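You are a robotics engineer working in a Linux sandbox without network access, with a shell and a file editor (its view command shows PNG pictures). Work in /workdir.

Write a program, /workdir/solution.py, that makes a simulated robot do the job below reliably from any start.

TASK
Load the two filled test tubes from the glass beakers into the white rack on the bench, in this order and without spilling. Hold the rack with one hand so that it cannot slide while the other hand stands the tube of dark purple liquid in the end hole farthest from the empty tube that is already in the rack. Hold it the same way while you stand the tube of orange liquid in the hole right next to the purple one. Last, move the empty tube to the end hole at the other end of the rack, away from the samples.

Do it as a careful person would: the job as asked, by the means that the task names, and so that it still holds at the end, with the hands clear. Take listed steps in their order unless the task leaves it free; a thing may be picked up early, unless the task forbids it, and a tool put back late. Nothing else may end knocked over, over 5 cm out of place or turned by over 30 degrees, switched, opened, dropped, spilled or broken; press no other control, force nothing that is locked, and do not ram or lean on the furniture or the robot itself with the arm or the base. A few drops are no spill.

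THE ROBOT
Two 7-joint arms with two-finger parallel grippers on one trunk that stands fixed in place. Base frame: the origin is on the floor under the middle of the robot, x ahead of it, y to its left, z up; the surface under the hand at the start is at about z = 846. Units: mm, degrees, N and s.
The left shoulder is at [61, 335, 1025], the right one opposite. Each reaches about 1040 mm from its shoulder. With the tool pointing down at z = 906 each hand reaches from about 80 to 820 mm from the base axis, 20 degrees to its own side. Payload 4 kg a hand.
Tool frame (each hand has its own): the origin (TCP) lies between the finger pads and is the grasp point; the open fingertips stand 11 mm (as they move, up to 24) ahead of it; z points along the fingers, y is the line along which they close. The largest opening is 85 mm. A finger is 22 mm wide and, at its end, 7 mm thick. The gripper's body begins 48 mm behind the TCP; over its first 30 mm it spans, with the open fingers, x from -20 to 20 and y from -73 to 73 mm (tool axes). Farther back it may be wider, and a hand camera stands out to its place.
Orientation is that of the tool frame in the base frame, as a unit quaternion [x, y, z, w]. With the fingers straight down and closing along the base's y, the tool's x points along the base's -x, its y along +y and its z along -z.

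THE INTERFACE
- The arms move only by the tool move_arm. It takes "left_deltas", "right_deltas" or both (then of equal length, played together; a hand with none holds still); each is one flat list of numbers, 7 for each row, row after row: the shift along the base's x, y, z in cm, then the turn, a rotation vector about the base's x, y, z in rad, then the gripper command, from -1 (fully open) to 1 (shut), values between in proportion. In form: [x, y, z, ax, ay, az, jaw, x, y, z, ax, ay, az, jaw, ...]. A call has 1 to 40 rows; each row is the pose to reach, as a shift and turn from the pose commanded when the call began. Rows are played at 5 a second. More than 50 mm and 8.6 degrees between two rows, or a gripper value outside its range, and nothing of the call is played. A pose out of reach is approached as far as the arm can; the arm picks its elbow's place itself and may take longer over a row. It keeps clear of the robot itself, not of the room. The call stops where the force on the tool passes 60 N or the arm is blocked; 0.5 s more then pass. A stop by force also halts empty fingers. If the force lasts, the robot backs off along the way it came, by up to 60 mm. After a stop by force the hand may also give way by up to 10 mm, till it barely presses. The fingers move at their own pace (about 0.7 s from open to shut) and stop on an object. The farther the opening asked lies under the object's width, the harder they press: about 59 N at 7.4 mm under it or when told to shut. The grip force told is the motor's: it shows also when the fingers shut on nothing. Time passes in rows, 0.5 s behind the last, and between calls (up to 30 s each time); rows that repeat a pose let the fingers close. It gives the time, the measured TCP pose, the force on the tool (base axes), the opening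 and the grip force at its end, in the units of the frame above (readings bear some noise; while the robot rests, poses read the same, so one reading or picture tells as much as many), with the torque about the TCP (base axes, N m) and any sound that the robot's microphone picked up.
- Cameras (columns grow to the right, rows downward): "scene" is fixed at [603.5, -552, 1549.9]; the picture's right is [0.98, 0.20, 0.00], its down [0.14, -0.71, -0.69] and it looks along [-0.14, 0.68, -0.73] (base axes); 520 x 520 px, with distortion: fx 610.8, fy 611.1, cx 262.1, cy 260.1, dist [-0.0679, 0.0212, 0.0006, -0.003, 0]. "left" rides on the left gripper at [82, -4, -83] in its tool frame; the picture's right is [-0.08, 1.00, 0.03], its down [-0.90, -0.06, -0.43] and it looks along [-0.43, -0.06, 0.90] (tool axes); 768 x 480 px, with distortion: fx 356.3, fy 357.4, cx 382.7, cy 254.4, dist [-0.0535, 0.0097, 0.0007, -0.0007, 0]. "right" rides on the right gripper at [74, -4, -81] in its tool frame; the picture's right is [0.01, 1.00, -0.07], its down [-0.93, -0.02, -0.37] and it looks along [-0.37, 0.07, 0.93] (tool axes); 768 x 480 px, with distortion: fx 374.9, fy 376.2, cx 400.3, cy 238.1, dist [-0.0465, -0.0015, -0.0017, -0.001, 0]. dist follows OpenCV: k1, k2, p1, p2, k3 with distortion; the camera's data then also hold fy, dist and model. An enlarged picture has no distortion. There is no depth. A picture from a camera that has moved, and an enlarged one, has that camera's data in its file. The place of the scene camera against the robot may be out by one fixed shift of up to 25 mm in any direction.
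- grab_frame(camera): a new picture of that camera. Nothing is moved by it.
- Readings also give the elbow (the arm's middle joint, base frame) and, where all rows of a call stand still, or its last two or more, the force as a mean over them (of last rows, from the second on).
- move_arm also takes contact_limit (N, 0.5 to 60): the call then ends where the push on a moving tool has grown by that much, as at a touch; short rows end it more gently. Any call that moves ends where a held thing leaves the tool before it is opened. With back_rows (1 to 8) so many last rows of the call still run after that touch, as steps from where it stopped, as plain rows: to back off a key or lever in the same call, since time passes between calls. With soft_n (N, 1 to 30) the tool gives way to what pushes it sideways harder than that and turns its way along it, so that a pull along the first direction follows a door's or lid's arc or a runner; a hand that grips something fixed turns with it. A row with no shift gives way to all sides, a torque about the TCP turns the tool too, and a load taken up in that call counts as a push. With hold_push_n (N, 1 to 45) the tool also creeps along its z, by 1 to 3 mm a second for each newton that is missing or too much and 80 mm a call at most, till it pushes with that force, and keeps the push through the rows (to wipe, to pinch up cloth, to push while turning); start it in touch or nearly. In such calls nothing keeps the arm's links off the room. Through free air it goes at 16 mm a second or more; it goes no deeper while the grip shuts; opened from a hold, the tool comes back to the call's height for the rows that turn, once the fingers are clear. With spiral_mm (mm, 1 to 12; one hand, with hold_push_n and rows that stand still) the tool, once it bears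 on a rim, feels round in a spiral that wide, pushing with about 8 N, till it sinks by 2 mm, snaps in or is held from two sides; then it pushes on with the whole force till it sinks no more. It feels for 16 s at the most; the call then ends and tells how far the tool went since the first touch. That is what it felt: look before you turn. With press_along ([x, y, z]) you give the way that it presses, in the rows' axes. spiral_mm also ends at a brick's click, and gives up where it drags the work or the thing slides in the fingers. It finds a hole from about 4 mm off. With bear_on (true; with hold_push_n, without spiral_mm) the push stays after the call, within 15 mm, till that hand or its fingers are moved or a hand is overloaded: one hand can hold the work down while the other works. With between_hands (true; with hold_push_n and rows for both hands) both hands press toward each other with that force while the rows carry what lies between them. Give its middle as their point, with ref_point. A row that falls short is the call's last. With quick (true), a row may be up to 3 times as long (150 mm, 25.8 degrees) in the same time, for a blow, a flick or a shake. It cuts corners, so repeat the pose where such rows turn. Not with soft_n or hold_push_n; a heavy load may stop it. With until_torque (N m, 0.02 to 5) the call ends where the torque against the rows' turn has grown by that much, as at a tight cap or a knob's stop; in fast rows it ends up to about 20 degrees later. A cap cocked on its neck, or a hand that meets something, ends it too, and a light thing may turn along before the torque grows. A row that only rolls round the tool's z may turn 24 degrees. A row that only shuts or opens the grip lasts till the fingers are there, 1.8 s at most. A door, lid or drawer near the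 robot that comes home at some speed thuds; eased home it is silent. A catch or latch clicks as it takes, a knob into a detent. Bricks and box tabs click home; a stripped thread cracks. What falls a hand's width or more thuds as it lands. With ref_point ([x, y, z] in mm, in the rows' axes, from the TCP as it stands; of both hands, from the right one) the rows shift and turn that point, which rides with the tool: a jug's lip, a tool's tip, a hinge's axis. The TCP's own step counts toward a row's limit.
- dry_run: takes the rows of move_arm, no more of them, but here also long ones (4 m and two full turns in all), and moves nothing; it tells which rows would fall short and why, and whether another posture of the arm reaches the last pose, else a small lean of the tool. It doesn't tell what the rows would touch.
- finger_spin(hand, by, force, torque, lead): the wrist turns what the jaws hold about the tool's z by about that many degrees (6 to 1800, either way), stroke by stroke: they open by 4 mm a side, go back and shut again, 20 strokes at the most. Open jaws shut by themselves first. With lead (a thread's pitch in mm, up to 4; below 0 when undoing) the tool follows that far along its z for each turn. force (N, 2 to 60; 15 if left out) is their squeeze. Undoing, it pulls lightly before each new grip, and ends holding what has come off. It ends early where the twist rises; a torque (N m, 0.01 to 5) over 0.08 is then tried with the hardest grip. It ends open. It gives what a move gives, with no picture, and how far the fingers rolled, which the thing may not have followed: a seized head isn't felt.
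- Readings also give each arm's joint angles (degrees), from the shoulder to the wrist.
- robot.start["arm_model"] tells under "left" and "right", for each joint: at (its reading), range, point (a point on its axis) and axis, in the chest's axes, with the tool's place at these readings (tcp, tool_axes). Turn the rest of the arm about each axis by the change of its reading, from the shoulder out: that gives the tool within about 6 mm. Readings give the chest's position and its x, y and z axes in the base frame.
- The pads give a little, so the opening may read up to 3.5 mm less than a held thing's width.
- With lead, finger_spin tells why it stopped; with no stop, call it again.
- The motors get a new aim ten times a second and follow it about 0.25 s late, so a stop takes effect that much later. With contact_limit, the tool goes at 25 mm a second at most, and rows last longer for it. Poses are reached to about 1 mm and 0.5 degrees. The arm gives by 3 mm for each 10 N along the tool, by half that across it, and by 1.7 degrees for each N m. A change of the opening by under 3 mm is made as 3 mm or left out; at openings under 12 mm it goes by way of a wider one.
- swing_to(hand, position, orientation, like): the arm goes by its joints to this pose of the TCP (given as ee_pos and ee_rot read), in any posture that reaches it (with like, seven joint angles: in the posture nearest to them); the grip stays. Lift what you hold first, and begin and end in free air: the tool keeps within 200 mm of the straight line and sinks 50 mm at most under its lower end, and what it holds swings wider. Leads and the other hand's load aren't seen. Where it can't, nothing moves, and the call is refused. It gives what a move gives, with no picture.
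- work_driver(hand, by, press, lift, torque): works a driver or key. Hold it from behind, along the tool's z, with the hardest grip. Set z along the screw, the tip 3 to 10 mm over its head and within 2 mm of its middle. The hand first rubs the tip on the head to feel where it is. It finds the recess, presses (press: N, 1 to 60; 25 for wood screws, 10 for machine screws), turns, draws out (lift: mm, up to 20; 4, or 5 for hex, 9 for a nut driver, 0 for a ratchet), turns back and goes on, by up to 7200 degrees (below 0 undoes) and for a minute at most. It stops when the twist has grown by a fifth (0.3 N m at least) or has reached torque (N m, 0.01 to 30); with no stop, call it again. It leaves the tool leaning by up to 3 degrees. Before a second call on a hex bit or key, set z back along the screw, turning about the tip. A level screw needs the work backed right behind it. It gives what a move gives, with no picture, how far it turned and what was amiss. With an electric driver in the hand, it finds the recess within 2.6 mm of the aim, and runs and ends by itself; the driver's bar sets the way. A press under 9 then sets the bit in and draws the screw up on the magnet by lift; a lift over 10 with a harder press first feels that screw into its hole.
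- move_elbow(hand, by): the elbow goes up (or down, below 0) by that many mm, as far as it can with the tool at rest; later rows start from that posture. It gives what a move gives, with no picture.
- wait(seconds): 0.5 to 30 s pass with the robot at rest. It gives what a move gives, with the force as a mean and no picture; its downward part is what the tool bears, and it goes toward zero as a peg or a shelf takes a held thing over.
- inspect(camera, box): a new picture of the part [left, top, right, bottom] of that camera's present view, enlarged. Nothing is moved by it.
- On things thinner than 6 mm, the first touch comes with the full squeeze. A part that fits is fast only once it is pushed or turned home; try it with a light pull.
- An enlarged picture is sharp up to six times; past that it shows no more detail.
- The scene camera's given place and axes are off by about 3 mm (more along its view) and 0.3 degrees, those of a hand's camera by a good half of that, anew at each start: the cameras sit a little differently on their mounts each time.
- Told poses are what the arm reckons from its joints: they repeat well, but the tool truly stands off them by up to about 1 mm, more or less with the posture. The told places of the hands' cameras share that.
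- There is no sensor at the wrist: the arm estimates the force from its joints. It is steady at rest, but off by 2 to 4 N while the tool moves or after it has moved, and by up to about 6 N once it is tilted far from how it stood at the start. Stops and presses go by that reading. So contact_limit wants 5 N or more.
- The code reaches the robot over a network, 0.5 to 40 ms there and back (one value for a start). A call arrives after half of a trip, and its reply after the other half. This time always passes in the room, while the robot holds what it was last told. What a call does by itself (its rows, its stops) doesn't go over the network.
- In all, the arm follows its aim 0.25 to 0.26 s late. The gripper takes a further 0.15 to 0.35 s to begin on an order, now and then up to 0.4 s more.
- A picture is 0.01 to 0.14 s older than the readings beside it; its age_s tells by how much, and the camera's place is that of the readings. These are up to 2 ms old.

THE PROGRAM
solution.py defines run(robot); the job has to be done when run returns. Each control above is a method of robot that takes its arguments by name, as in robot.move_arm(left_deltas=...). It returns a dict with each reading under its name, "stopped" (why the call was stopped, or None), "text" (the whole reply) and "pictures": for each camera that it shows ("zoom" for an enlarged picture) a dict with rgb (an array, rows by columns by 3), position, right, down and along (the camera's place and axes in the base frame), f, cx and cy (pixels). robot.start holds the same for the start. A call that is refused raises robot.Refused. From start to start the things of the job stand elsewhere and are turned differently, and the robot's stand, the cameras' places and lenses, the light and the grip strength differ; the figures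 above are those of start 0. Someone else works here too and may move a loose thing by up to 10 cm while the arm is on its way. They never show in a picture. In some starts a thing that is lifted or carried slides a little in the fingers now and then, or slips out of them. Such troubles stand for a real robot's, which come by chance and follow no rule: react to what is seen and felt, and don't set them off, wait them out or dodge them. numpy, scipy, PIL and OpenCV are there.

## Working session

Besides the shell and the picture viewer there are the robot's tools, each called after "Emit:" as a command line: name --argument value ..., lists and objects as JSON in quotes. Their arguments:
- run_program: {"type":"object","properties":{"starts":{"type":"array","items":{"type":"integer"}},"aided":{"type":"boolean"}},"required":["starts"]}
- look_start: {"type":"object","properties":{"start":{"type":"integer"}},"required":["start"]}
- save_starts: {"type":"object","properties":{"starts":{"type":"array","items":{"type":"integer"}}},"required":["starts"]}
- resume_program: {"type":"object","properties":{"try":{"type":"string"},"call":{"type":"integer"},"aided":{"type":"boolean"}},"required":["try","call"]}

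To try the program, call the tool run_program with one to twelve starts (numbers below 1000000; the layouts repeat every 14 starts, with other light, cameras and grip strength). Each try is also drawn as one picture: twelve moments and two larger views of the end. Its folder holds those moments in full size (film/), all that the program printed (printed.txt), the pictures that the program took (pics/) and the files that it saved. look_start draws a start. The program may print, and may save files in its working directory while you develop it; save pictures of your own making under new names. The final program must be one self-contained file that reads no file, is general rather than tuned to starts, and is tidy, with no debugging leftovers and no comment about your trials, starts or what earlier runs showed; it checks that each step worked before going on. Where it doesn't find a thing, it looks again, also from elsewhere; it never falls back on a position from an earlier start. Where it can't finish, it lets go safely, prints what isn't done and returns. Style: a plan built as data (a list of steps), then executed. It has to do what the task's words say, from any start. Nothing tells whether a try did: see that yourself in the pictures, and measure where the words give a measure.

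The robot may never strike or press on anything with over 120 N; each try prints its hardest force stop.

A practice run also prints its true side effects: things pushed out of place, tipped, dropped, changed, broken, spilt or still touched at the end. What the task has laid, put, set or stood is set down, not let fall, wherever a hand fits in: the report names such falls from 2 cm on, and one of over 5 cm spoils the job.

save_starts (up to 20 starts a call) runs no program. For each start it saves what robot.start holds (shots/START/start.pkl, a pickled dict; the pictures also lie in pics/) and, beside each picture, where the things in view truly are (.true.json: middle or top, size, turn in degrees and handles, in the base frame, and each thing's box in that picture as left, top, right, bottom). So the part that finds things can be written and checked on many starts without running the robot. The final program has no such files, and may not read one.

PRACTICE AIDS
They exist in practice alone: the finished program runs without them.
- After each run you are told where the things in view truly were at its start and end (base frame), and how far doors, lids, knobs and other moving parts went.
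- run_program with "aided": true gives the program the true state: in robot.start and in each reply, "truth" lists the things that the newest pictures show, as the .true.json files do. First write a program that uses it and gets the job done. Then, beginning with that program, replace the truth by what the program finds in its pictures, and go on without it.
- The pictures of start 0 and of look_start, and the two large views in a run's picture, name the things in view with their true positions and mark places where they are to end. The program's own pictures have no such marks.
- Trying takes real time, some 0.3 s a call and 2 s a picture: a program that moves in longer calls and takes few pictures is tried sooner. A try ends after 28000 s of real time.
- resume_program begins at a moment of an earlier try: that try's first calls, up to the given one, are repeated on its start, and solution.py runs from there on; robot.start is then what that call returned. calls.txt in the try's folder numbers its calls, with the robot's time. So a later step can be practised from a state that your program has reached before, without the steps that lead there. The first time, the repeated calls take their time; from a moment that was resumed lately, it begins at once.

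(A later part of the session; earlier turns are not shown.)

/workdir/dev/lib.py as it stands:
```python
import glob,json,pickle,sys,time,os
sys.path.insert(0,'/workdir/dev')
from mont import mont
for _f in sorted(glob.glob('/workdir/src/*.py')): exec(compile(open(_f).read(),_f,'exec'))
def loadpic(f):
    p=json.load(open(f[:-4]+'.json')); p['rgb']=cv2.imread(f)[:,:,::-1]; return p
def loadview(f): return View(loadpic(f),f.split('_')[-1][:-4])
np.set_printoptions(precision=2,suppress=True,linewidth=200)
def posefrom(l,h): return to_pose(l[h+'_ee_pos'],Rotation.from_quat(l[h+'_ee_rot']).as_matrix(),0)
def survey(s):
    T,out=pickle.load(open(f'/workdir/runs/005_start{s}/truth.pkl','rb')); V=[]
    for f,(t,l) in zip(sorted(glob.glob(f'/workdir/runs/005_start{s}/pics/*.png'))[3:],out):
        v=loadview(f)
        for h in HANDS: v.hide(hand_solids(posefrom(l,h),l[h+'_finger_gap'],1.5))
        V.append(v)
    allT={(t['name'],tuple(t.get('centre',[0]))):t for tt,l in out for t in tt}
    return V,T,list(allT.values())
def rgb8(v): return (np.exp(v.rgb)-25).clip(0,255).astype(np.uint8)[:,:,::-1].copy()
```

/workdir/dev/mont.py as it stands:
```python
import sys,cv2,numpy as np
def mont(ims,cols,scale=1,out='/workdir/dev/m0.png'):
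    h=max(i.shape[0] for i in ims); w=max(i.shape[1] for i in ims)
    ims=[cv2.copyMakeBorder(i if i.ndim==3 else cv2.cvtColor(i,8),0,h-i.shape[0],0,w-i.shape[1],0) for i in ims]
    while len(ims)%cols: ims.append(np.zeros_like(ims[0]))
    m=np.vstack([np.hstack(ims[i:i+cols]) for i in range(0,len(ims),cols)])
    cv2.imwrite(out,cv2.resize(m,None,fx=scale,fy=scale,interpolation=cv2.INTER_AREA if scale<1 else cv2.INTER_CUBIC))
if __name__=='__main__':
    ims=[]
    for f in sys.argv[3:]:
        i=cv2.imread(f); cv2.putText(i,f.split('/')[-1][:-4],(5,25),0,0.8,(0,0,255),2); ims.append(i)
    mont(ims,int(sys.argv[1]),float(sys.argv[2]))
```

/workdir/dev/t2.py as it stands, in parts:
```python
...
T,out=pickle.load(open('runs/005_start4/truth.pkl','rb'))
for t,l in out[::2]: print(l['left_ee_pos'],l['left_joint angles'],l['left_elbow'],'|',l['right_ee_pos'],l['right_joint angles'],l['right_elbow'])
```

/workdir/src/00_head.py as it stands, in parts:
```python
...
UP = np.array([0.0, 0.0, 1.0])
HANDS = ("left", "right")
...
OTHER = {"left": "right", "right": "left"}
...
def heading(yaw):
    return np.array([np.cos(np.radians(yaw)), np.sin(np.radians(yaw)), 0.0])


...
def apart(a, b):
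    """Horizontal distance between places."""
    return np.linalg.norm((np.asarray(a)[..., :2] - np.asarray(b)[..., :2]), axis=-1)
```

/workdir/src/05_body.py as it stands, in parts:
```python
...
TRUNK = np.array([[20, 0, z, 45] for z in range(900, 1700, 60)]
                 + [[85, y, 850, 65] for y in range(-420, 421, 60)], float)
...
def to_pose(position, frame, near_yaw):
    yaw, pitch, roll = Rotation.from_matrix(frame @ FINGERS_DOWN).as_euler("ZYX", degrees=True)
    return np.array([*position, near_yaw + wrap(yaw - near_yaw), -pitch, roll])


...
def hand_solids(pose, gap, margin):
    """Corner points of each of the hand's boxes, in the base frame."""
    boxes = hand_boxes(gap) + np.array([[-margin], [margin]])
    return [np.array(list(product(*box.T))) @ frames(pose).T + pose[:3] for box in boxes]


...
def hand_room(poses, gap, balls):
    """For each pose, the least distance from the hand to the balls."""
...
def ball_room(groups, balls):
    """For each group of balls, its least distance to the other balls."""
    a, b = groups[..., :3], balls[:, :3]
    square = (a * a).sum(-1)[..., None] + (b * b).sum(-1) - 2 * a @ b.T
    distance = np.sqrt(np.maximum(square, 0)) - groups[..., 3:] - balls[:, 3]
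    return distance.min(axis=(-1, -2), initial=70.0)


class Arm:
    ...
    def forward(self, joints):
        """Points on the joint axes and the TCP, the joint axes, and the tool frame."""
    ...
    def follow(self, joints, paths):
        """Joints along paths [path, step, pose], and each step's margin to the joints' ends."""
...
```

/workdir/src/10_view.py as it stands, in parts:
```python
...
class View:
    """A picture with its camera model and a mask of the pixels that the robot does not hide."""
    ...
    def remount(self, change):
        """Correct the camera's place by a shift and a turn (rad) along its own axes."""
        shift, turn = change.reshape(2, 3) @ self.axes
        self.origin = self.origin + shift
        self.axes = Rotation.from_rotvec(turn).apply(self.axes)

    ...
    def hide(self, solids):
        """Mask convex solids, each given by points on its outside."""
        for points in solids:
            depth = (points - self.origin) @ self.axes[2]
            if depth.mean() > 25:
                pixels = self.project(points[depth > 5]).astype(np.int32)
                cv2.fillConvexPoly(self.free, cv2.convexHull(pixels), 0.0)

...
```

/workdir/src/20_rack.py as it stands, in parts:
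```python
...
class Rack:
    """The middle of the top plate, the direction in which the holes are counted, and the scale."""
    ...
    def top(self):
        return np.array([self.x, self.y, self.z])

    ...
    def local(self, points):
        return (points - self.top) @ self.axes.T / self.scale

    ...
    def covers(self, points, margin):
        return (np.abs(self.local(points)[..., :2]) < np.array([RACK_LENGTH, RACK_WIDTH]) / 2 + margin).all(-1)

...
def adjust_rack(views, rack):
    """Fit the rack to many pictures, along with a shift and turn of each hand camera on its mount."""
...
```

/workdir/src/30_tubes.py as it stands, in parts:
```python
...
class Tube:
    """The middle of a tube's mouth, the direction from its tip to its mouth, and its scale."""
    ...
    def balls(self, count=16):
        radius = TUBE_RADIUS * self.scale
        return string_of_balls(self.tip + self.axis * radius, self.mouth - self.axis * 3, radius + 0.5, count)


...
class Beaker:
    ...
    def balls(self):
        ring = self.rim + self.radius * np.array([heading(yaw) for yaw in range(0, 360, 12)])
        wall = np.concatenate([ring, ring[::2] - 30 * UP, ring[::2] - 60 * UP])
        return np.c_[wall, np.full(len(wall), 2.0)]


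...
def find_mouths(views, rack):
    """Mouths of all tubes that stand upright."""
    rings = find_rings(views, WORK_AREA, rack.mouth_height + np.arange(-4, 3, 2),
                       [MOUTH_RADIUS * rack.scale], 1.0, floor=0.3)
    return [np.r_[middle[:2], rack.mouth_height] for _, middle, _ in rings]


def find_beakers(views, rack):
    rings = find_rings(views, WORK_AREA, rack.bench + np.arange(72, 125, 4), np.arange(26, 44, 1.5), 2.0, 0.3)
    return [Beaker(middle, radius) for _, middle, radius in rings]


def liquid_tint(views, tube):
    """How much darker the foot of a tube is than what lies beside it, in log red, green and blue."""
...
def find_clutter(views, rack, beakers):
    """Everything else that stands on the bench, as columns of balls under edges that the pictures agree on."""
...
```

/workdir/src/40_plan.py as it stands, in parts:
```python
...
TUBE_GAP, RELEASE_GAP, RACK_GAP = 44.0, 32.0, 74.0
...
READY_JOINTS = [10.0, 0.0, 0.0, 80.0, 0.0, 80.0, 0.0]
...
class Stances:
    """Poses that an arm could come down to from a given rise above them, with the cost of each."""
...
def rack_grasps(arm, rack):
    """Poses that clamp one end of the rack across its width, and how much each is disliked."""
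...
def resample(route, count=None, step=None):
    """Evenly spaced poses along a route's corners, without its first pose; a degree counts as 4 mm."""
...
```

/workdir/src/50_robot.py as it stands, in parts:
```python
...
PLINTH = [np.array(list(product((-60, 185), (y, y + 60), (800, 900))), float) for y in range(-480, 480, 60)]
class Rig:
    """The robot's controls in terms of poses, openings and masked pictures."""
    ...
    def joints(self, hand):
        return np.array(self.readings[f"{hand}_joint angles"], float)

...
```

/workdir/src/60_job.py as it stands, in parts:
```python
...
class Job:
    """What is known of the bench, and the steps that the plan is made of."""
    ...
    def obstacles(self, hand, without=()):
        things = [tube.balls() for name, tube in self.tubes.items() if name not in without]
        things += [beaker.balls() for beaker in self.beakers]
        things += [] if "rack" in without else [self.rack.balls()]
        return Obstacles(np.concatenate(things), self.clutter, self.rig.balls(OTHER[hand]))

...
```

```bash
cd /workdir && cat >> dev/lib.py <<'EOF'
def looks(d):
    out=[]
    with open(d+'/looks.pkl','rb') as fh:
        while True:
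            try: out.append(pickle.load(fh))
            except EOFError: break
    files=sorted(glob.glob(d+'/pics/*.png'))[3:]
    return [(f,*o) for f,o in zip(files,out)]
def maskedview(f,cam,l):
    v=View(loadpic(f),cam); v.hide(PLINTH)
    for h in HANDS: v.hide(hand_solids(posefrom(l,h),l[h+'_finger_gap'],1.0 if h==cam else 5.0))
    return v
def alltruth(L):
    T={}
    for f,n,c,l,t in L:
        for x in t or []:
            if 'centre' in x: T[(x['name'],tuple(np.round(np.array(x['centre'])/20)))]=x
    return list(T.values())
EOF
cat > dev/s1.py <<'EOF'
from lib import *
import re
for s in map(int,sys.argv[1:]):
    d=glob.glob(f'/workdir/runs/00[67]_start{s}')[0]
    L=looks(d); log=open(d+'/log.txt').read()
    n0=int(re.search(r'== find the tubes\n # (\d+)',log).group(1))
    S=[x for x in L if x[1]>n0][:12]
    V=[maskedview(f,c,l) for f,n,c,l,t in S]
    r=Rack(*map(float,re.search(r'survey Rack\(x=\((.*?)\), y=\((.*?)\), z=\((.*?)\), yaw=\((.*?)\), scale=\((.*?)\)',log).groups()))
    t0=time.time(); r,m=adjust_rack(V,r)
    for v in V: v.remount(m[v.camera])
    t1=time.time(); B=find_beakers(V,r); t2=time.time(); M=find_mouths(V,r); t3=time.time()
    tubes=[Tube(x,UP,r.scale) for x in M]
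    B2=[b for b in B if any(apart(t.mouth,b.rim)<b.radius for t in tubes)]
    C=find_clutter(V,r,B2); t4=time.time()
    T=alltruth(S)
    tr=[t for t in T if t['name']=='test tube rack'][0]
    print(s,'t %.1f %.1f %.1f %.1f'%(t1-t0,t2-t1,t3-t2,t4-t3),'rack err',r.top[:2]-tr['centre'][:2],round(r.z-tr['centre'][2]-tr['size'][2]/2,1),tr['size'],round(r.scale,3),'nB',len(B),len(B2),'M',len(M),[liquid_tint(V,t) for t in tubes if not r.covers(t.mouth,0)])
    pickle.dump(dict(rack=(r.x,r.y,r.z,r.yaw,r.scale),m=m,B=[(b.rim,b.radius) for b in B2],M=M,C=C,T=T,S=S,start=pickle.load(open(d+'/start.pkl','rb'))),open(f'/workdir/dev/sv{s}.pkl','wb'))
EOF
cd dev; (python3 s1.py 0 1 2 3 4 5 6 > o1.txt &  python3 s1.py 7 8 9 10 11 12 13 > o2.txt; wait); cat o1.txt o2.txt
```

```text
0 t 0.4 6.2 0.7 5.2 rack err [-0.14  0.39] -0.5 [177.0, 46.0, 79.0] 1.055 nB 4 2 M 3 [array([-0.24, -0.  ,  0.38], dtype=float32), array([0.43, 0.47, 0.41], dtype=float32)]
1 t 0.2 5.3 0.7 5.3 rack err [-0.51 -0.62] -0.5 [156.0, 41.0, 70.0] 0.926 nB 3 2 M 3 [array([-0.13,  0.09,  0.42], dtype=float32), array([0.48, 0.51, 0.46], dtype=float32)]
2 t 0.4 5.7 0.6 5.0 rack err [-1.7   0.09] 0.2 [178.0, 47.0, 79.0] 1.059 nB 3 2 M 3 [array([0.47, 0.52, 0.48], dtype=float32), array([-0.15,  0.07,  0.39], dtype=float32)]
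3 t 0.3 5.6 0.6 4.7 rack err [-0.72 -0.15] -0.6 [176.0, 46.0, 78.0] 1.044 nB 3 2 M 3 [array([0.46, 0.49, 0.44], dtype=float32), array([-0.24, -0.02,  0.33], dtype=float32)]
4 t 0.2 5.6 0.6 4.9 rack err [ 1.25 -1.27] -0.3 [155.0, 41.0, 69.0] 0.924 nB 3 2 M 3 [array([-0.05,  0.21,  0.45], dtype=float32), array([0.38, 0.4 , 0.38], dtype=float32)]
5 t 0.2 5.6 0.6 5.3 rack err [-0.31  0.05] -1.5 [163.0, 43.0, 73.0] 0.971 nB 5 2 M 3 [array([-0.1 ,  0.16,  0.37], dtype=float32), array([0.43, 0.45, 0.42], dtype=float32)]
6 t 0.2 5.9 0.6 4.9 rack err [-1.06  0.35] -0.9 [176.0, 46.0, 78.0] 1.044 nB 2 2 M 3 [array([0.42, 0.45, 0.41], dtype=float32), array([-0.12,  0.13,  0.38], dtype=float32)]
7 t 0.4 5.9 0.6 4.8 rack err [-1.23  0.31] 1.4 [180.0, 47.0, 80.0] 1.068 nB 5 2 M 3 [array([0.38, 0.39, 0.38], dtype=float32), array([-0.22, -0.03,  0.23], dtype=float32)]
8 t 0.5 5.8 0.6 5.2 rack err [-0.94 -0.31] 2.1 [159.0, 42.0, 71.0] 0.943 nB 2 2 M 3 [array([0.42, 0.44, 0.41], dtype=float32), array([-0.1 ,  0.08,  0.33], dtype=float32)]
9 t 0.4 6.0 0.6 4.9 rack err [-0.91 -0.99] -0.1 [177.0, 46.0, 79.0] 1.052 nB 2 2 M 3 [array([0.49, 0.51, 0.47], dtype=float32), array([-0.18,  0.04,  0.36], dtype=float32)]
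10 t 0.3 5.6 0.6 4.7 rack err [0.66 0.44] -1.6 [162.0, 42.0, 72.0] 0.964 nB 3 2 M 3 [array([0.52, 0.55, 0.5 ], dtype=float32), array([-0.09,  0.16,  0.45], dtype=float32)]
11 t 0.3 5.6 0.6 4.8 rack err [-0.56  0.55] -2.4 [180.0, 47.0, 81.0] 1.071 nB 3 2 M 3 [array([0.5 , 0.54, 0.5 ], dtype=float32), array([-0.13,  0.1 ,  0.4 ], dtype=float32)]
12 t 0.2 5.6 0.6 4.7 rack err [-0.37 -1.83] 1.1 [160.0, 42.0, 71.0] 0.951 nB 4 2 M 3 [array([-0.08,  0.14,  0.34], dtype=float32), array([0.48, 0.49, 0.46], dtype=float32)]
13 t 0.2 5.6 0.5 4.8 rack err [-0.03  1.19] -1.3 [178.0, 47.0, 79.0] 1.058 nB 4 2 M 3 [array([0.38, 0.39, 0.37], dtype=float32), array([-0.23, -0.03,  0.28], dtype=float32)]
```

```bash
cd /workdir/dev && cat > s2.py <<'EOF'
from lib import *
ims=[]
for s in map(int,sys.argv[1:]):
    D=pickle.load(open(f'sv{s}.pkl','rb')); C=D['C']; r=Rack(*D['rack'])
    k=0.42; im=np.full((int(690*k),int(1120*k),3),255,np.uint8)
    px=lambda p:(int((570-p[1])*k),int((870-p[0])*k))
    cm=cv2.applyColorMap(np.arange(256,dtype=np.uint8)[None],cv2.COLORMAP_JET)[0]
    for c in C[np.argsort(C[:,2])]:
        cv2.circle(im,px(c),4,cm[int(np.clip((c[2]+8-r.bench)/320*255,0,255))].tolist(),-1)
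    for t in D['T']:
        c=np.array(t['centre']); h=c[2]+t['size'][2]/2-r.bench
        if h<30 or 'hole' in t['name']: continue
        a,b=heading(t.get('yaw',0))*t['size'][0]/2,heading(t.get('yaw',0)+90)*t['size'][1]/2
        cv2.polylines(im,[np.array([px(c+a*i+b*j) for i,j in((1,1),(1,-1),(-1,-1),(-1,1))])],True,(0,0,0),1)
        near=apart(C,c)<max(t['size'][:2])/2+5
        est=C[near,2].max()+8-r.bench if near.any() else 0
        if 'test' not in t['name'] and 'beaker' not in t['name'] and 'cap' not in t['name']: cv2.putText(im,'%d/%d'%(h,est),(px(c)[0]-22,px(c)[1]+28),0,0.35,(0,0,0),1)
    cv2.putText(im,str(s),(5,280),0,0.8,(0,0,0),2); cv2.rectangle(im,(0,0),(im.shape[1]-1,im.shape[0]-1),(0,0,0))
    ims.append(im)
while len(ims)%3: ims.append(ims[0]*0)
cv2.imwrite('m0.png',np.vstack([np.hstack(ims[i:i+3]) for i in range(0,len(ims),3)]))
EOF
python3 s2.py 0 1 2 3 4 5 6 7 8 9 10 11 12 13
```

```text
Traceback (most recent call last):
  File "/workdir/dev/s2.py", line 11, in <module>
    c=np.array(t['centre']); h=c[2]+t['size'][2]/2-r.bench
                                    ~^^^^^^^^
KeyError: 'size'
```

View /workdir/dev/m0.png

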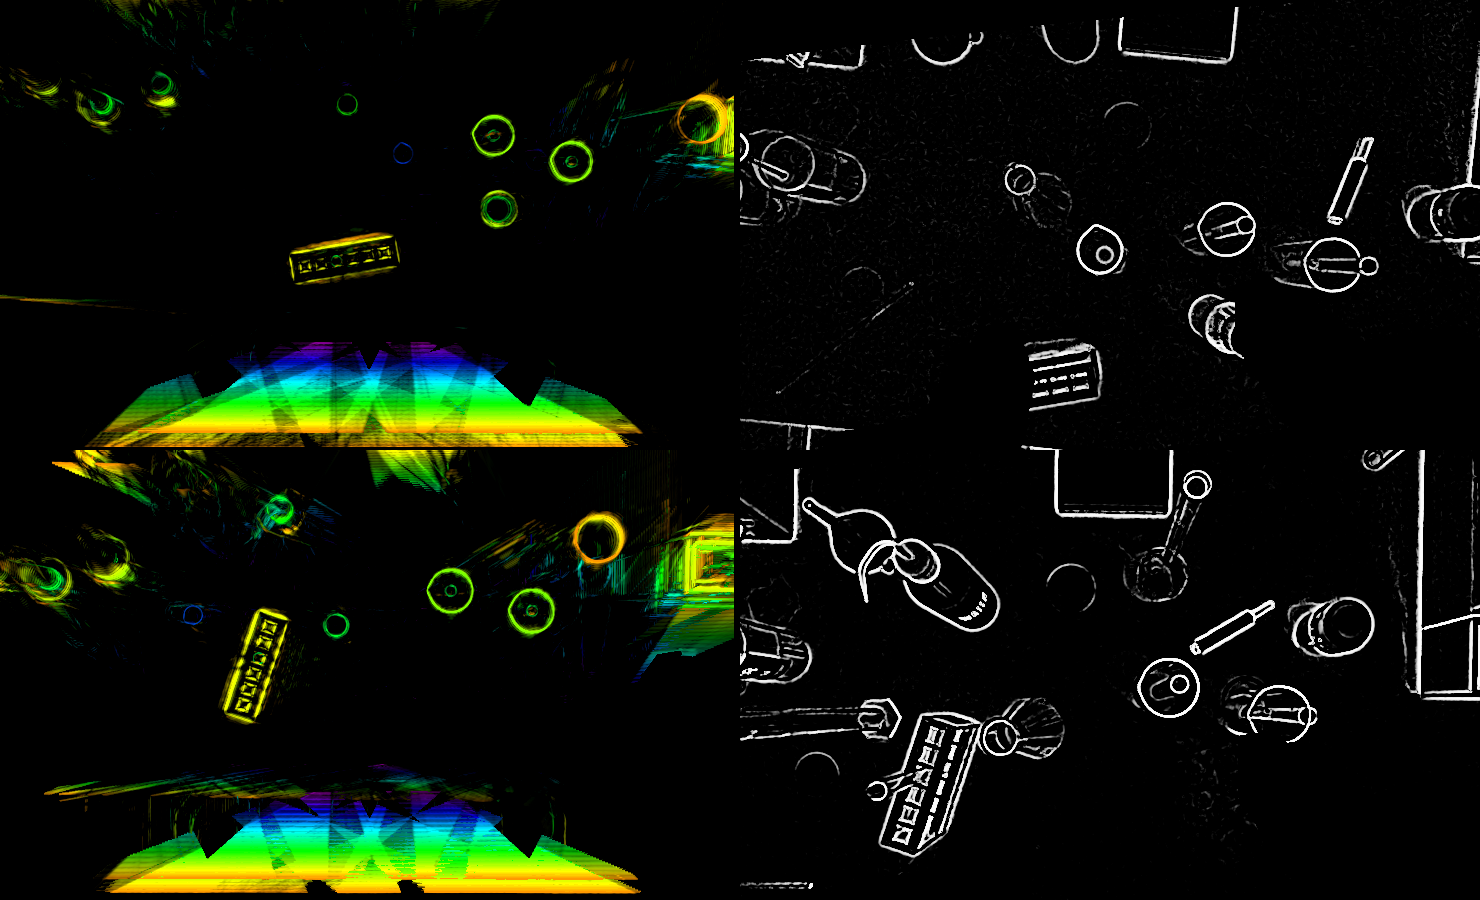

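```bash
cd /workdir/dev && sed -i "s/    for t in D\['T'\]:/    for t in [t for t in D['T'] if 'size' in t]:/" s2.py && rm m0.png && python3 s2.py 0 1 2 3 4 5 6 7 8 9 10 11 12 13
```

```text
(no output)
```

View /workdir/dev/m0.png

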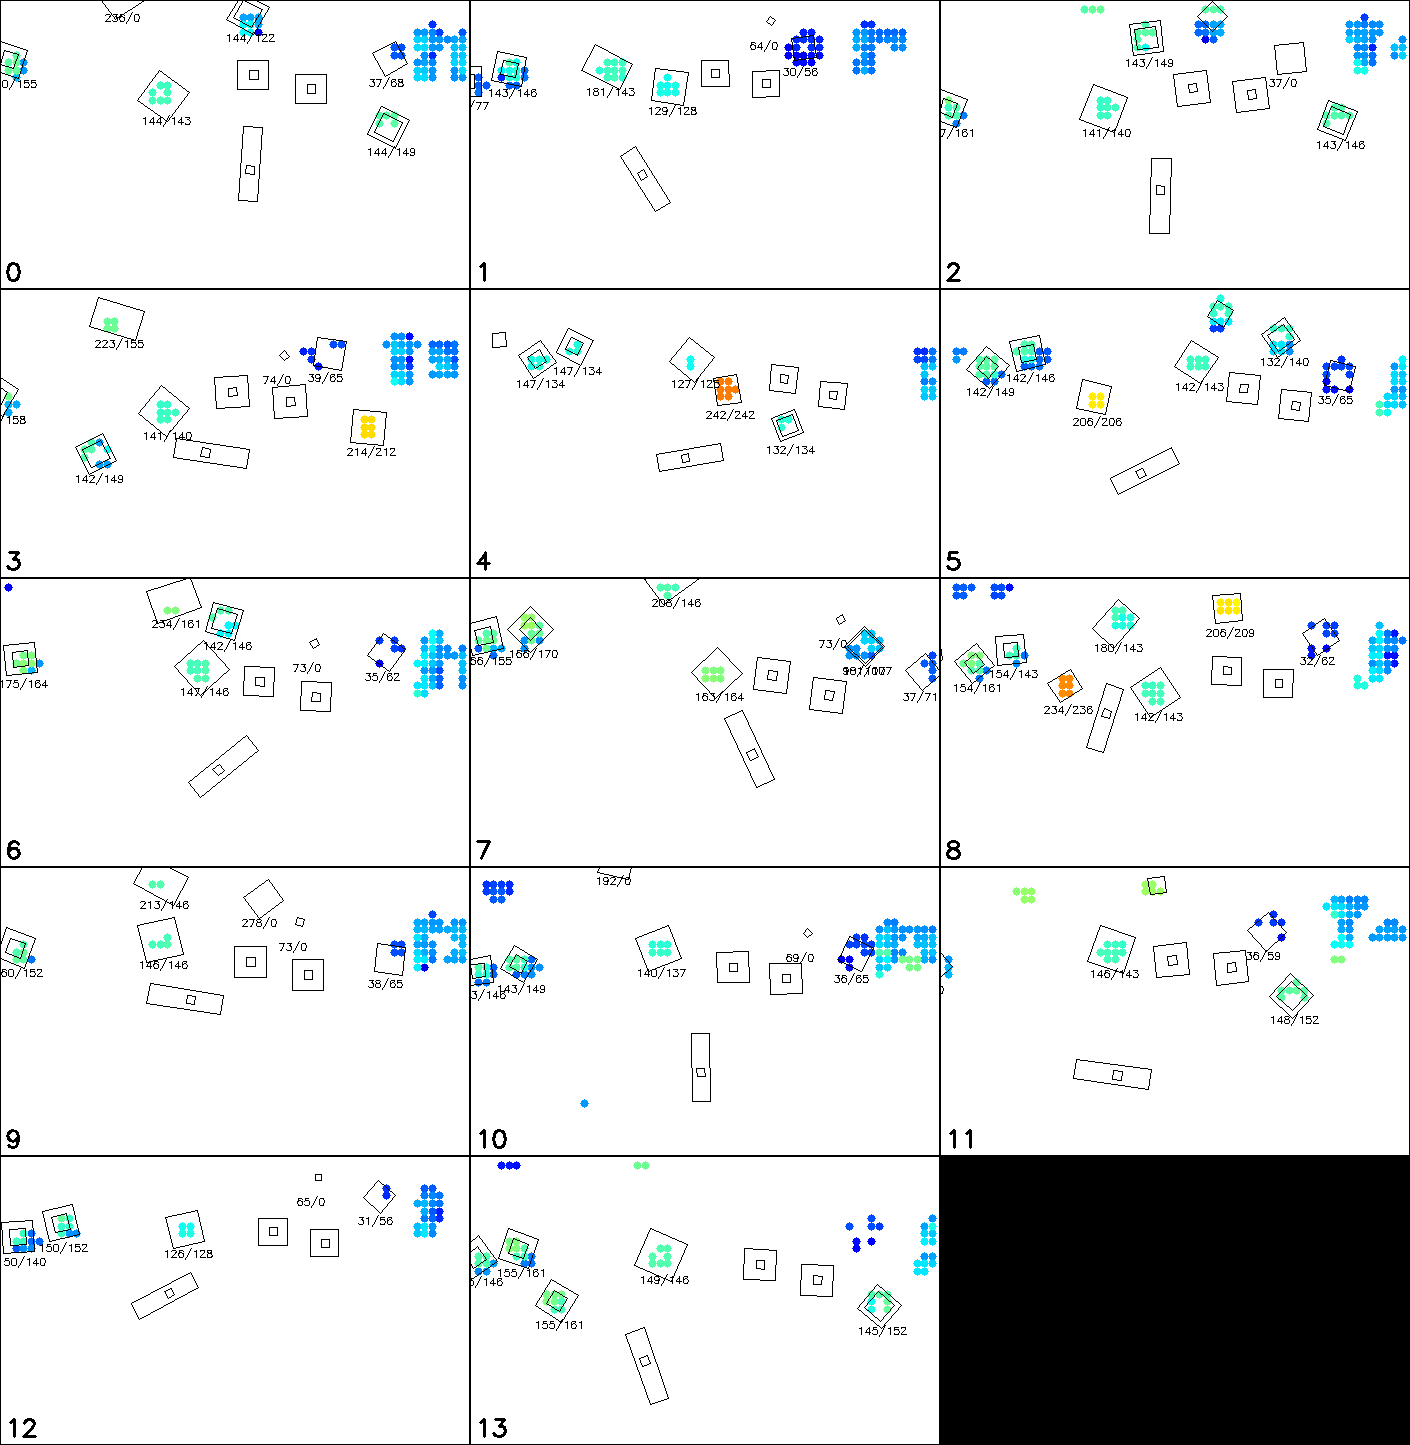

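```bash
cd /workdir/dev && cat > s3.py <<'EOF'
from lib import *
import re
for s in map(int,sys.argv[1:]):
    d=f'/workdir/runs/007_start{s}'; L=looks(d); D=pickle.load(open(f'sv{s}.pkl','rb')); l=L[-1][3]
    print(s,[ (x[3]['left_joint angles']) for x in (L[0],L[-1])], l['left_elbow'], l['right_joint angles'],l['right_elbow'])
    class R: start=D['start']
    rig=Rig(R); rig.readings=l
    line=[x for x in open(d+'/log.txt') if x.startswith('route')][-1]; hand=line.split()[1]
    if 'None' in line: continue
    route=np.array(re.findall(r'-?\d+\.?\d*',line[line.index('[['):]),float).reshape(-1,6)
    route=np.array([route[0],route[-1]])
    path=resample(route,count=12); arm=rig.arms[hand]
    tr,m=arm.follow(rig.joints(hand),path[None]); A=arm.balls(tr[0]); ob=rig.balls(OTHER[hand])
    print(' marg',m[0].round(),'\n hand',hand_room(path,85,ob).round(),'\n arm',ball_room(A,ob).round(),'\n trunk',ball_room(A,TRUNK).round(), tr[0,-1])
print(arm.limits.T, arm.points)
EOF
python3 s3.py 0 5 6 12 13 1
```

```text
0 [[5.2, -13.5, -10.4, 90.7, 0.6, 74.5, -6.1], [-70.9, -35.4, -43.8, 101.8, -21.7, 64.1, -3.7]] [-27.8, 98.9, 1365.0] [65.4, -25.6, 33.5, 97.7, 26.6, 81.9, -30.3] [-8.9, -495.0, 1406.0]
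 marg [40. 38. 36. 34. 33. 32. 31. 31. 31. 31. 32. 33.] 
 hand [70. 70. 70. 70. 70. 70. 70. 70. 70. 70. 70. 70.] 
 arm [ 13.  14.  10.   7.  -3. -12. -19. -23. -31. -46. -59. -66.] 
 trunk [ 13.  14.  10.   7.  -3. -12. -19. -23. -31. -46. -59. -66.] [-61.37 -53.13 -83.36 112.04 -50.67  42.06  -4.16]
5 [[4.5, -13.2, -10.9, 90.2, 0.3, 75.0, -6.1], [-68.6, -35.6, -48.7, 114.2, -21.9, 51.4, -5.9]] [-37.8, 100.9, 1364.1] [66.7, -27.5, 36.4, 111.2, 29.8, 70.9, -35.1] [-9.2, -507.9, 1400.1]
 marg [34. 38. 40. 41. 37. 34. 31. 30. 30. 31. 31. 25.] 
 hand [70. 70. 70. 70. 70. 70. 70. 70. 70. 70. 70. 70.] 
 arm [-13. -36. -45. -36. -19.  -1.  14.  25.  33.  36.  34.  29.] 
 trunk [-13. -36. -45. -36. -19.  -1.  14.  25.  33.  36.  34.  29.] [-107.12  -51.63  -82.26  119.6   -67.     82.76  -68.79]
6 [[5.3, -13.5, -10.3, 90.6, 0.6, 74.4, -6.2], [-71.7, -36.5, -44.1, 104.7, -23.7, 61.9, -2.0]] [-27.2, 91.9, 1361.1] [67.1, -26.6, 34.3, 100.7, 28.1, 80.2, -32.5] [-5.9, -503.1, 1403.1]
 marg [44. 40. 34. 28. 22. 19. 16. 14. 14. 14. 14. 16.] 
 hand [70. 70. 70. 70. 70. 70. 70. 70. 70. 70. 70. 70.] 
 arm [-26. -50. -52. -37. -19.  -4.   6.   9.   6.  -2. -17. -34.] 
 trunk [-26. -50. -52. -37. -19.  -4.   6.   9.   6.  -2. -17. -34.] [-95.76 -62.07 -60.42 116.31 -66.67 101.38 -88.35]
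12 [[6.7, -13.3, -9.2, 90.4, 1.0, 74.9, -6.4], [-119.8, 13.0, -150.1, 118.4, 47.9, 59.6, -80.1]] [0.2, 401.0, 1436.0] [64.8, -26.9, 36.5, 114.4, 29.7, 66.9, -35.2] [-13.9, -501.8, 1401.9]
13 [[5.9, -13.1, -10.2, 90.0, 1.0, 75.2, -6.6], [-6.5, 45.5, -32.3, 78.6, 3.2, 84.4, 138.2]] [354.9, 369.9, 1322.0] [154.3, -50.6, 94.0, 60.5, 34.4, 84.4, 41.1] [354.8, -458.1, 1297.0]
1 [[4.3, -13.2, -11.1, 90.3, 0.4, 74.9, -5.8], [-23.4, 90.8, -92.3, 65.8, 52.8, 101.2, 100.6]] [441.0, 508.1, 1024.9] [35.4, 45.6, 45.8, 61.9, -39.6, 75.0, 43.6] [312.0, -159.8, 1316.2]
 marg [45. 47. 48. 50. 51. 53. 53. 54. 54. 55. 54. 54.] 
 hand [70. 70. 70. 70. 70. 70. 70. 70. 67. 64. 70. 70.] 
 arm [70. 70. 70. 70. 70. 70. 70. 65. 48. 30. 13. -4.] 
 trunk [70. 70. 70. 70. 70. 70. 70. 65. 48. 30. 13. -4.] [ 83.84  40.99  53.35  80.26 -33.85  63.06   3.98]
[[-175. -126. -175.   14. -175. -117. -175.]
 [ 175.  126.  175.  145.  175.  117.  175.]] [[  60.03 -330.09  896.5 ]
 [  60.03 -335.49 1024.9 ]
 [ 125.03 -341.99 1225.  ]
 [ 186.43 -336.88 1426.2 ]
 [ 350.22 -210.66 1399.1 ]
 [ 435.11 -148.96 1384.8 ]
 [ 435.01 -148.76 1217.3 ]
 [ 435.01 -148.76 1075.3 ]]
```

```bash
cd /workdir/dev && cat >> lib.py <<'EOF'
def mkjob(s):
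    D=pickle.load(open(f'/workdir/dev/sv{s}.pkl','rb'))
    class R: start=D['start']
    job=Job(R); r=Rack(*D['rack']); job.beakers=[Beaker(*b) for b in D['B']]; job.clutter=D['C']
    tubes=[Tube(x,UP,r.scale) for x in D['M']]
    e=[t for t in tubes if r.covers(t.mouth,0)][0]; f=sorted([t for t in tubes if t is not e],key=lambda t:-t.mouth[1])
    job.rack=r if r.local(e.mouth)[0]>0 else replace(r,yaw=r.yaw+180)
    job.tubes=dict(purple=f[0],orange=f[1],empty=e); job.D=D
    return job
EOF
cat > s4.py <<'EOF'
from lib import *
job=mkjob(int(sys.argv[1])); arm=job.rig.arms['left']
poses,dis=rack_grasps(arm,job.rack); ob=job.obstacles('left',without=('rack',))
st=Stances(arm,poses,70,RACK_GAP,ob)
points,_,tool=arm.forward(np.array([READY_JOINTS])); ready=to_pose(points[0,7],tool[0],0)
J,M=arm.follow(READY_JOINTS,np.linspace(ready,poses,18,axis=1))
for i,p in enumerate(poses):
    print(p.round(),'cost %.1f'%st.cost[i],'marg %.0f'%M[i,-1],'clut %.0f things %.0f'%(hand_room(p[None],RACK_GAP,ob.clutter)[0],hand_room(p[None],RACK_GAP,ob.things)[0]),J[i,-1].round())
EOF
python3 s4.py 8
```

```text
[606. 153. 828. 162.  10.   0.] cost 76.2 marg 4 clut -10 things 4 [  25.   55.   17.   61.  -14.   76. -171.]
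[607. 153. 827. 162.  20.   0.] cost 76.5 marg 1 clut -13 things 18 [  22.   64.   15.   43.  -12.   94. -174.]
[607. 153. 827. 162.  30.   0.] cost 79.2 marg -5 clut -12 things 34 [  19.   81.   11.    9.  -10.  121. -178.]
[608. 152. 827. 162.  40.   0.] cost 81.0 marg -13 clut -15 things 50 [  18.   81.    4.    5.   -1.  130. -177.]
[608. 152. 826. 162.  50.   0.] cost 81.0 marg -10 clut -19 things 50 [  14.   61.  -10.   24.    6.  112. -185.]
[609. 152. 826. 162.  60.   0.] cost 81.0 marg -23 clut -25 things 50 [  37.   85.  -28.   -4.   23.  140. -193.]
[609. 152. 826. 162.  68.   0.] cost 81.0 marg -22 clut -35 things 51 [  48.   84.   -8.    2.   25.  139. -136.]
[607. 153. 828. -18. -15.   0.] cost 103.4 marg 33 clut -12 things 25 [17. 59. -2. 52.  1. 84. -0.]
[607. 153. 827. -18. -25.   0.] cost 76.2 marg 13 clut -13 things 42 [ 18.  71.  -1.  30.   1. 104.   0.]
[608. 153. 827. -18. -35.   0.] cost 81.0 marg -32 clut -13 things 50 [ 18. 100.   1. -18.  -1. 149.   1.]
[608. 152. 827. -18. -45.   0.] cost 81.0 marg -22 clut -22 things 50 [ 19.  86.   0.  -8.   1. 139.   2.]
[608. 152. 826. -18. -55.   0.] cost 81.0 marg -23 clut -22 things 50 [ 29.  81. -15.  -4.  14. 140.  -6.]
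[464. 200. 828. -18.  10.   0.] cost 0.0 marg 26 clut 60 things 8 [ 16.  28.  -2. 119.   3.  23.  -2.]
[463. 201. 827. -18.  20.   0.] cost 0.2 marg 16 clut 69 things 27 [ 16.  26.  -1. 129.   3.   5.  -2.]
[463. 201. 827. -18.  30.   0.] cost 0.8 marg 6 clut 70 things 48 [ 17.  27.  -0. 139.   2. -16.  -1.]
[462. 201. 827. -18.  40.   0.] cost 76.9 marg -3 clut 70 things 69 [ 15.  33.  -3. 148.  -0. -41.   2.]
[462. 201. 826. -18.  50.   0.] cost 78.1 marg -11 clut 70 things 70 [ 10.  47.  -9. 156.  -3. -72.   7.]
[462. 201. 826. -18.  60.   0.] cost 79.4 marg -16 clut 70 things 70 [  19.   67.    4.  161.    3. -108.   -2.]
[461. 201. 826. -18.  68.   0.] cost 80.4 marg -17 clut 70 things 70 [  24.   83.   12.  162.    0. -132.  -12.]
[464. 201. 828. 162. -15.   0.] cost 0.7 marg 21 clut 70 things 48 [  28.   27.   14.  124.  -26.   16. -154.]
[463. 201. 827. 162. -25.   0.] cost 0.5 marg 11 clut 70 things 66 [   5.   27.  -16.  134.  -53.   -8. -125.]
[463. 201. 827. 162. -35.   0.] cost 77.9 marg -10 clut 70 things 70 [  26.   29.   17.  145. -157.   32.  -17.]
[462. 201. 827. 162. -45.   0.] cost 77.9 marg -8 clut 70 things 70 [  24.   39.   10.  153. -173.   56.   -7.]
[462. 201. 826. 162. -55.   0.] cost 78.8 marg -14 clut 70 things 70 [  16.   56.   -1.  159. -179.   90.    2.]
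```

```bash
cd /workdir && python3 dev/mont.py 2 0.8 runs/007_start8/pics/000_scene.png $(ls runs/007_start8/pics/*left.png | sed -n '3p;6p') $(ls runs/006_start9/pics/*right.png | sed -n '7p')
```

```text
(no output)
```

View /workdir/dev/m0.png

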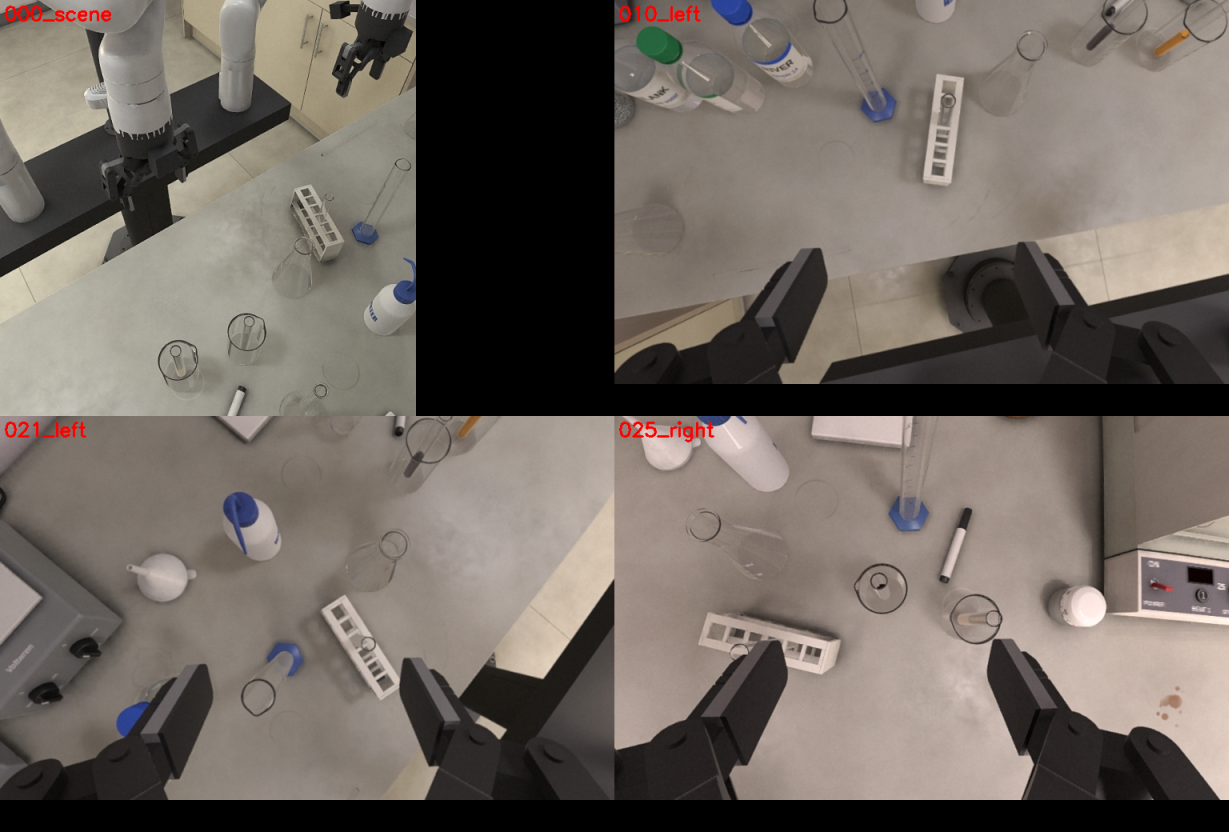

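```bash
cd /workdir && cat src/*.py > solution.py && cat >> solution.py <<'EOF'
def run(robot):
    import pickle
    for h in HANDS:
        print(h,robot.start[h+'_joint angles'],robot.start[h+'_elbow'],robot.start[h+'_ee_pos'])
        for by in (300,300,20):
            try:
                o=robot.move_elbow(hand=h,by=by)
                print(by,o['time'],o[h+'_joint angles'],o[h+'_elbow'],o[h+'_ee_pos'],o['stopped'],[l for l in o['text'].split('\n') if not l.startswith(('left','right','chest','time'))])
            except robot.Refused as e: print('ref',e)
EOF
sed -n 20,26p runs/007_start0/calls.txt | cut -c1-100
```

```text
20 30.4 s grab_frame
21 30.4 s grab_frame
22 33.1 s move_arm
23 33.1 s grab_frame
24 33.2 s grab_frame
25 51.3 s move_arm
26 52.5 s grab_frame
```

Emit:
resume_program --try "007_start0" --call 22

```text
start 0: the program ran to its end; ended at 42 s after 6 calls; force stops 0; side effects: none; picture: runs/008_start0/film.png
truly, at the start (base frame, mm): test tube rack middle [479.0, -27.0, 886.0], turned 176.0 degrees; test tube middle [691.0, -35.0, 929.0], turned -90.0 degrees; first rack hole top [548.0, -32.0, 850.0], turned 176.0 degrees; test tube middle [658.0, -172.0, 929.0], turned -90.0 degrees; second rack hole top [520.0, -30.0, 850.0], turned 176.0 degrees; test tube middle [465.0, -26.0, 929.0], turned 176.0 degrees; sixth rack hole top [411.0, -22.0, 850.0], turned 176.0 degrees; cap middle [566.0, -355.0, 982.0], turned -26.0 degrees; conical flask middle [641.0, 180.0, 918.0], turned -36.0 degrees; lab bottle middle [566.0, -355.0, 918.0], turned -26.0 degrees; lab beaker middle [691.0, -33.0, 893.0], turned -90.0 degrees; lab beaker middle [658.0, -170.0, 893.0], turned -90.0 degrees; cap middle [838.0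, -20.0, 982.0], turned -30.0 degrees
truly, at the end (base frame, mm): test tube rack middle [479.0, -27.0, 886.0], turned 176.0 degrees; test tube middle [691.0, -35.0, 929.0], turned -90.0 degrees; first rack hole top [548.0, -32.0, 850.0], turned 176.0 degrees; test tube middle [658.0, -172.0, 929.0], turned -90.0 degrees; second rack hole top [520.0, -30.0, 850.0], turned 176.0 degrees; test tube middle [465.0, -26.0, 929.0], turned 176.0 degrees; sixth rack hole top [411.0, -22.0, 850.0], turned 176.0 degrees; cap middle [566.0, -355.0, 982.0], turned -26.0 degrees; lab beaker middle [658.0, -170.0, 893.0], turned -90.0 degrees; lab beaker middle [691.0, -33.0, 893.0], turned -90.0 degrees; conical flask middle [641.0, 180.0, 918.0], turned -36.0 degrees; stirring rod middle [455.0, 562.0, 850.0], turned -124.0 degrees; bottle cap middle [728.0, 548.0, 1002.0], turned -108.0 degrees; lab bottle middle [566.0, -355.0, 918.0], turned -26.0 degrees
truly, parts that move: distiller power switch turns from 0 (shut) to 50 (open) degrees: -0 at the start, -0 to -0 on the way, -0 at the end; dial turns from 0 (shut) to 355 (open) degrees: 0 at the start, 0 to 0 on the way, 0 at the end
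left [-70.9, -35.4, -43.8, 101.8, -21.7, 64.1, -3.7] [-28.0, 99.1, 1365.1] [420.2, 330.5, 1201.9]
300 36.3 [-1.8, -14.7, -20.0, 102.3, 26.6, 65.9, -54.3] [-49.0, 332.1, 1431.1] [420.1, 330.5, 1201.9] None []
300 37.1 [-1.9, -14.7, -20.1, 102.3, 26.6, 65.9, -54.2] [-49.0, 332.1, 1431.1] [420.1, 330.5, 1201.9] None []
20 38.0 [-1.9, -14.7, -20.1, 102.3, 26.6, 65.9, -54.2] [-49.0, 332.1, 1431.1] [420.1, 330.5, 1202.0] None []
right [94.4, -16.4, 50.1, 100.6, 13.3, 48.1, -0.9] [77.0, -443.1, 1430.3] [439.6, -68.7, 1202.0]
300 39.1 [85.2, -13.6, 45.3, 100.4, 6.2, 47.3, 5.5] [59.0, -424.9, 1435.1] [440.5, -68.6, 1202.1] None []
300 40.7 [64.0, -9.9, 30.7, 100.1, -4.8, 47.3, 15.0] [35.0, -395.1, 1439.8] [440.2, -68.7, 1202.0] None []
20 41.5 [64.1, -9.9, 30.7, 100.2, -4.7, 47.3, 15.0] [35.0, -395.1, 1439.8] [440.1, -68.7, 1202.0] None []
```

```bash
cd /workdir/dev && cat > s5.py <<'EOF'
from lib import *
for s in range(14):
    D=pickle.load(open(f'sv{s}.pkl','rb')); r=Rack(*D['rack']); T=list(D['T'])
    for f in glob.glob(f'/workdir/shots/{s}/**/*.true.json',recursive=True):
        x=json.load(open(f)); T+= x if isinstance(x,list) else x.get('things',[])
    out={(t['name'][:14],int(t['centre'][0]),int(t['centre'][1]),int(t['centre'][2]+t.get('size',[0,0,0])[2]/2-r.bench)) for t in T if 'centre' in t}
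    print(s,int(r.bench),[o for o in out if o[3]>170 or 'buret' in o[0] or 'power' in o[0]])
EOF
python3 s5.py; cd ..; python3 dev/mont.py 3 0.55 $(for s in 4 1 10; do ls runs/007_start$s/pics/*right.png | sed -n '4p;5p';  ls runs/007_start$s/pics/*left.png | sed -n '7p'; done)
```

```text
0 845 [('wash bottle', 889, 268, 236)]
1 741 [('wash bottle', 710, 243, 181)]
2 852 []
3 843 [('bottle cap', 617, 577, 175), ('bottle cap', 581, 677, 175), ('wash bottle', 798, 292, 223), ('measuring flas', 541, -308, 214), ('sample bottle', 617, 577, 172)]
4 744 [('measuring cyli', 629, -42, 242)]
5 774 [('measuring flas', 612, 203, 206)]
6 830 [('bottle cap', 640, 614, 179), ('wash bottle', 818, 156, 234), ('sample bottle', 677, 521, 175), ('bottle cap', 677, 521, 179)]
7 853 [('wash bottle', 872, 85, 208)]
8 763 [('measuring cyli', 613, 272, 234), ('measuring flas', 798, -115, 206), ('water hose', 810, -518, 357), ('wash bottle', 761, 151, 180)]
9 834 [('measuring cyli', 794, -58, 278), ('wash bottle', 838, 186, 213), ('water hose', 830, -475, 399)]
10 773 [('water hose', 810, -464, 367), ('wash bottle', 898, 218, 192)]
11 848 [('bottle cap', 574, 692, 172), ('bottle cap', 826, 53, 172), ('bottle cap', 636, 596, 172)]
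12 756 []
13 842 [('water hose', 783, -578, 403)]
```

View /workdir/dev/m0.png

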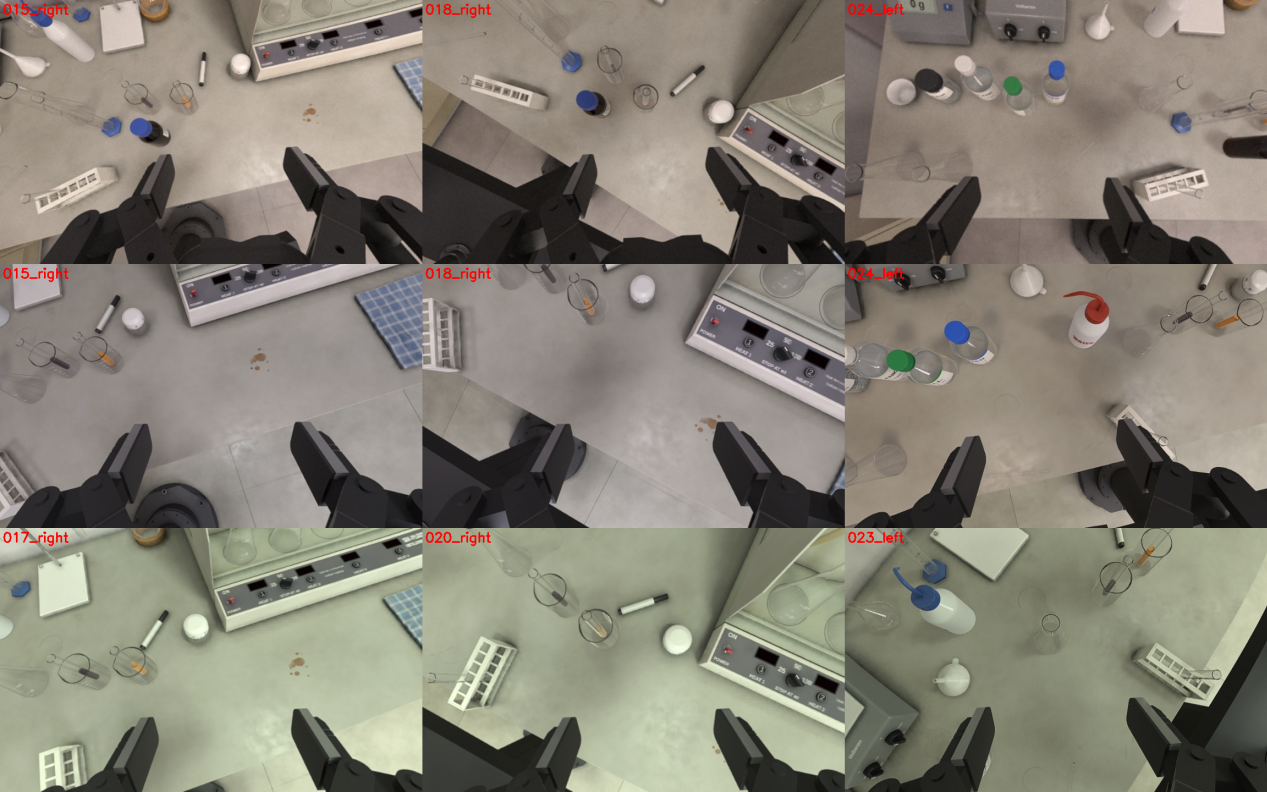

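```bash
cd /workdir/dev && cat > s6.py <<'EOF'
from lib import *
rows=[]
for d in ['006_start3','007_start4','007_start11']:
    L=looks('/workdir/runs/'+d); row=[]
    for i,x in enumerate(L):
        if x[2]=='zoom':
            own=cv2.imread(L[i-2][0])[60:440,290:490]; oth=cv2.resize(cv2.imread(L[i-1][0])[:,200:580],(260,328)); 
            row+= [cv2.resize(own,(173,328)),oth]
    rows.append(np.hstack(row))
cv2.imwrite('m0.png',np.vstack(rows))
EOF
python3 s6.py
```

```text
(no output)
```

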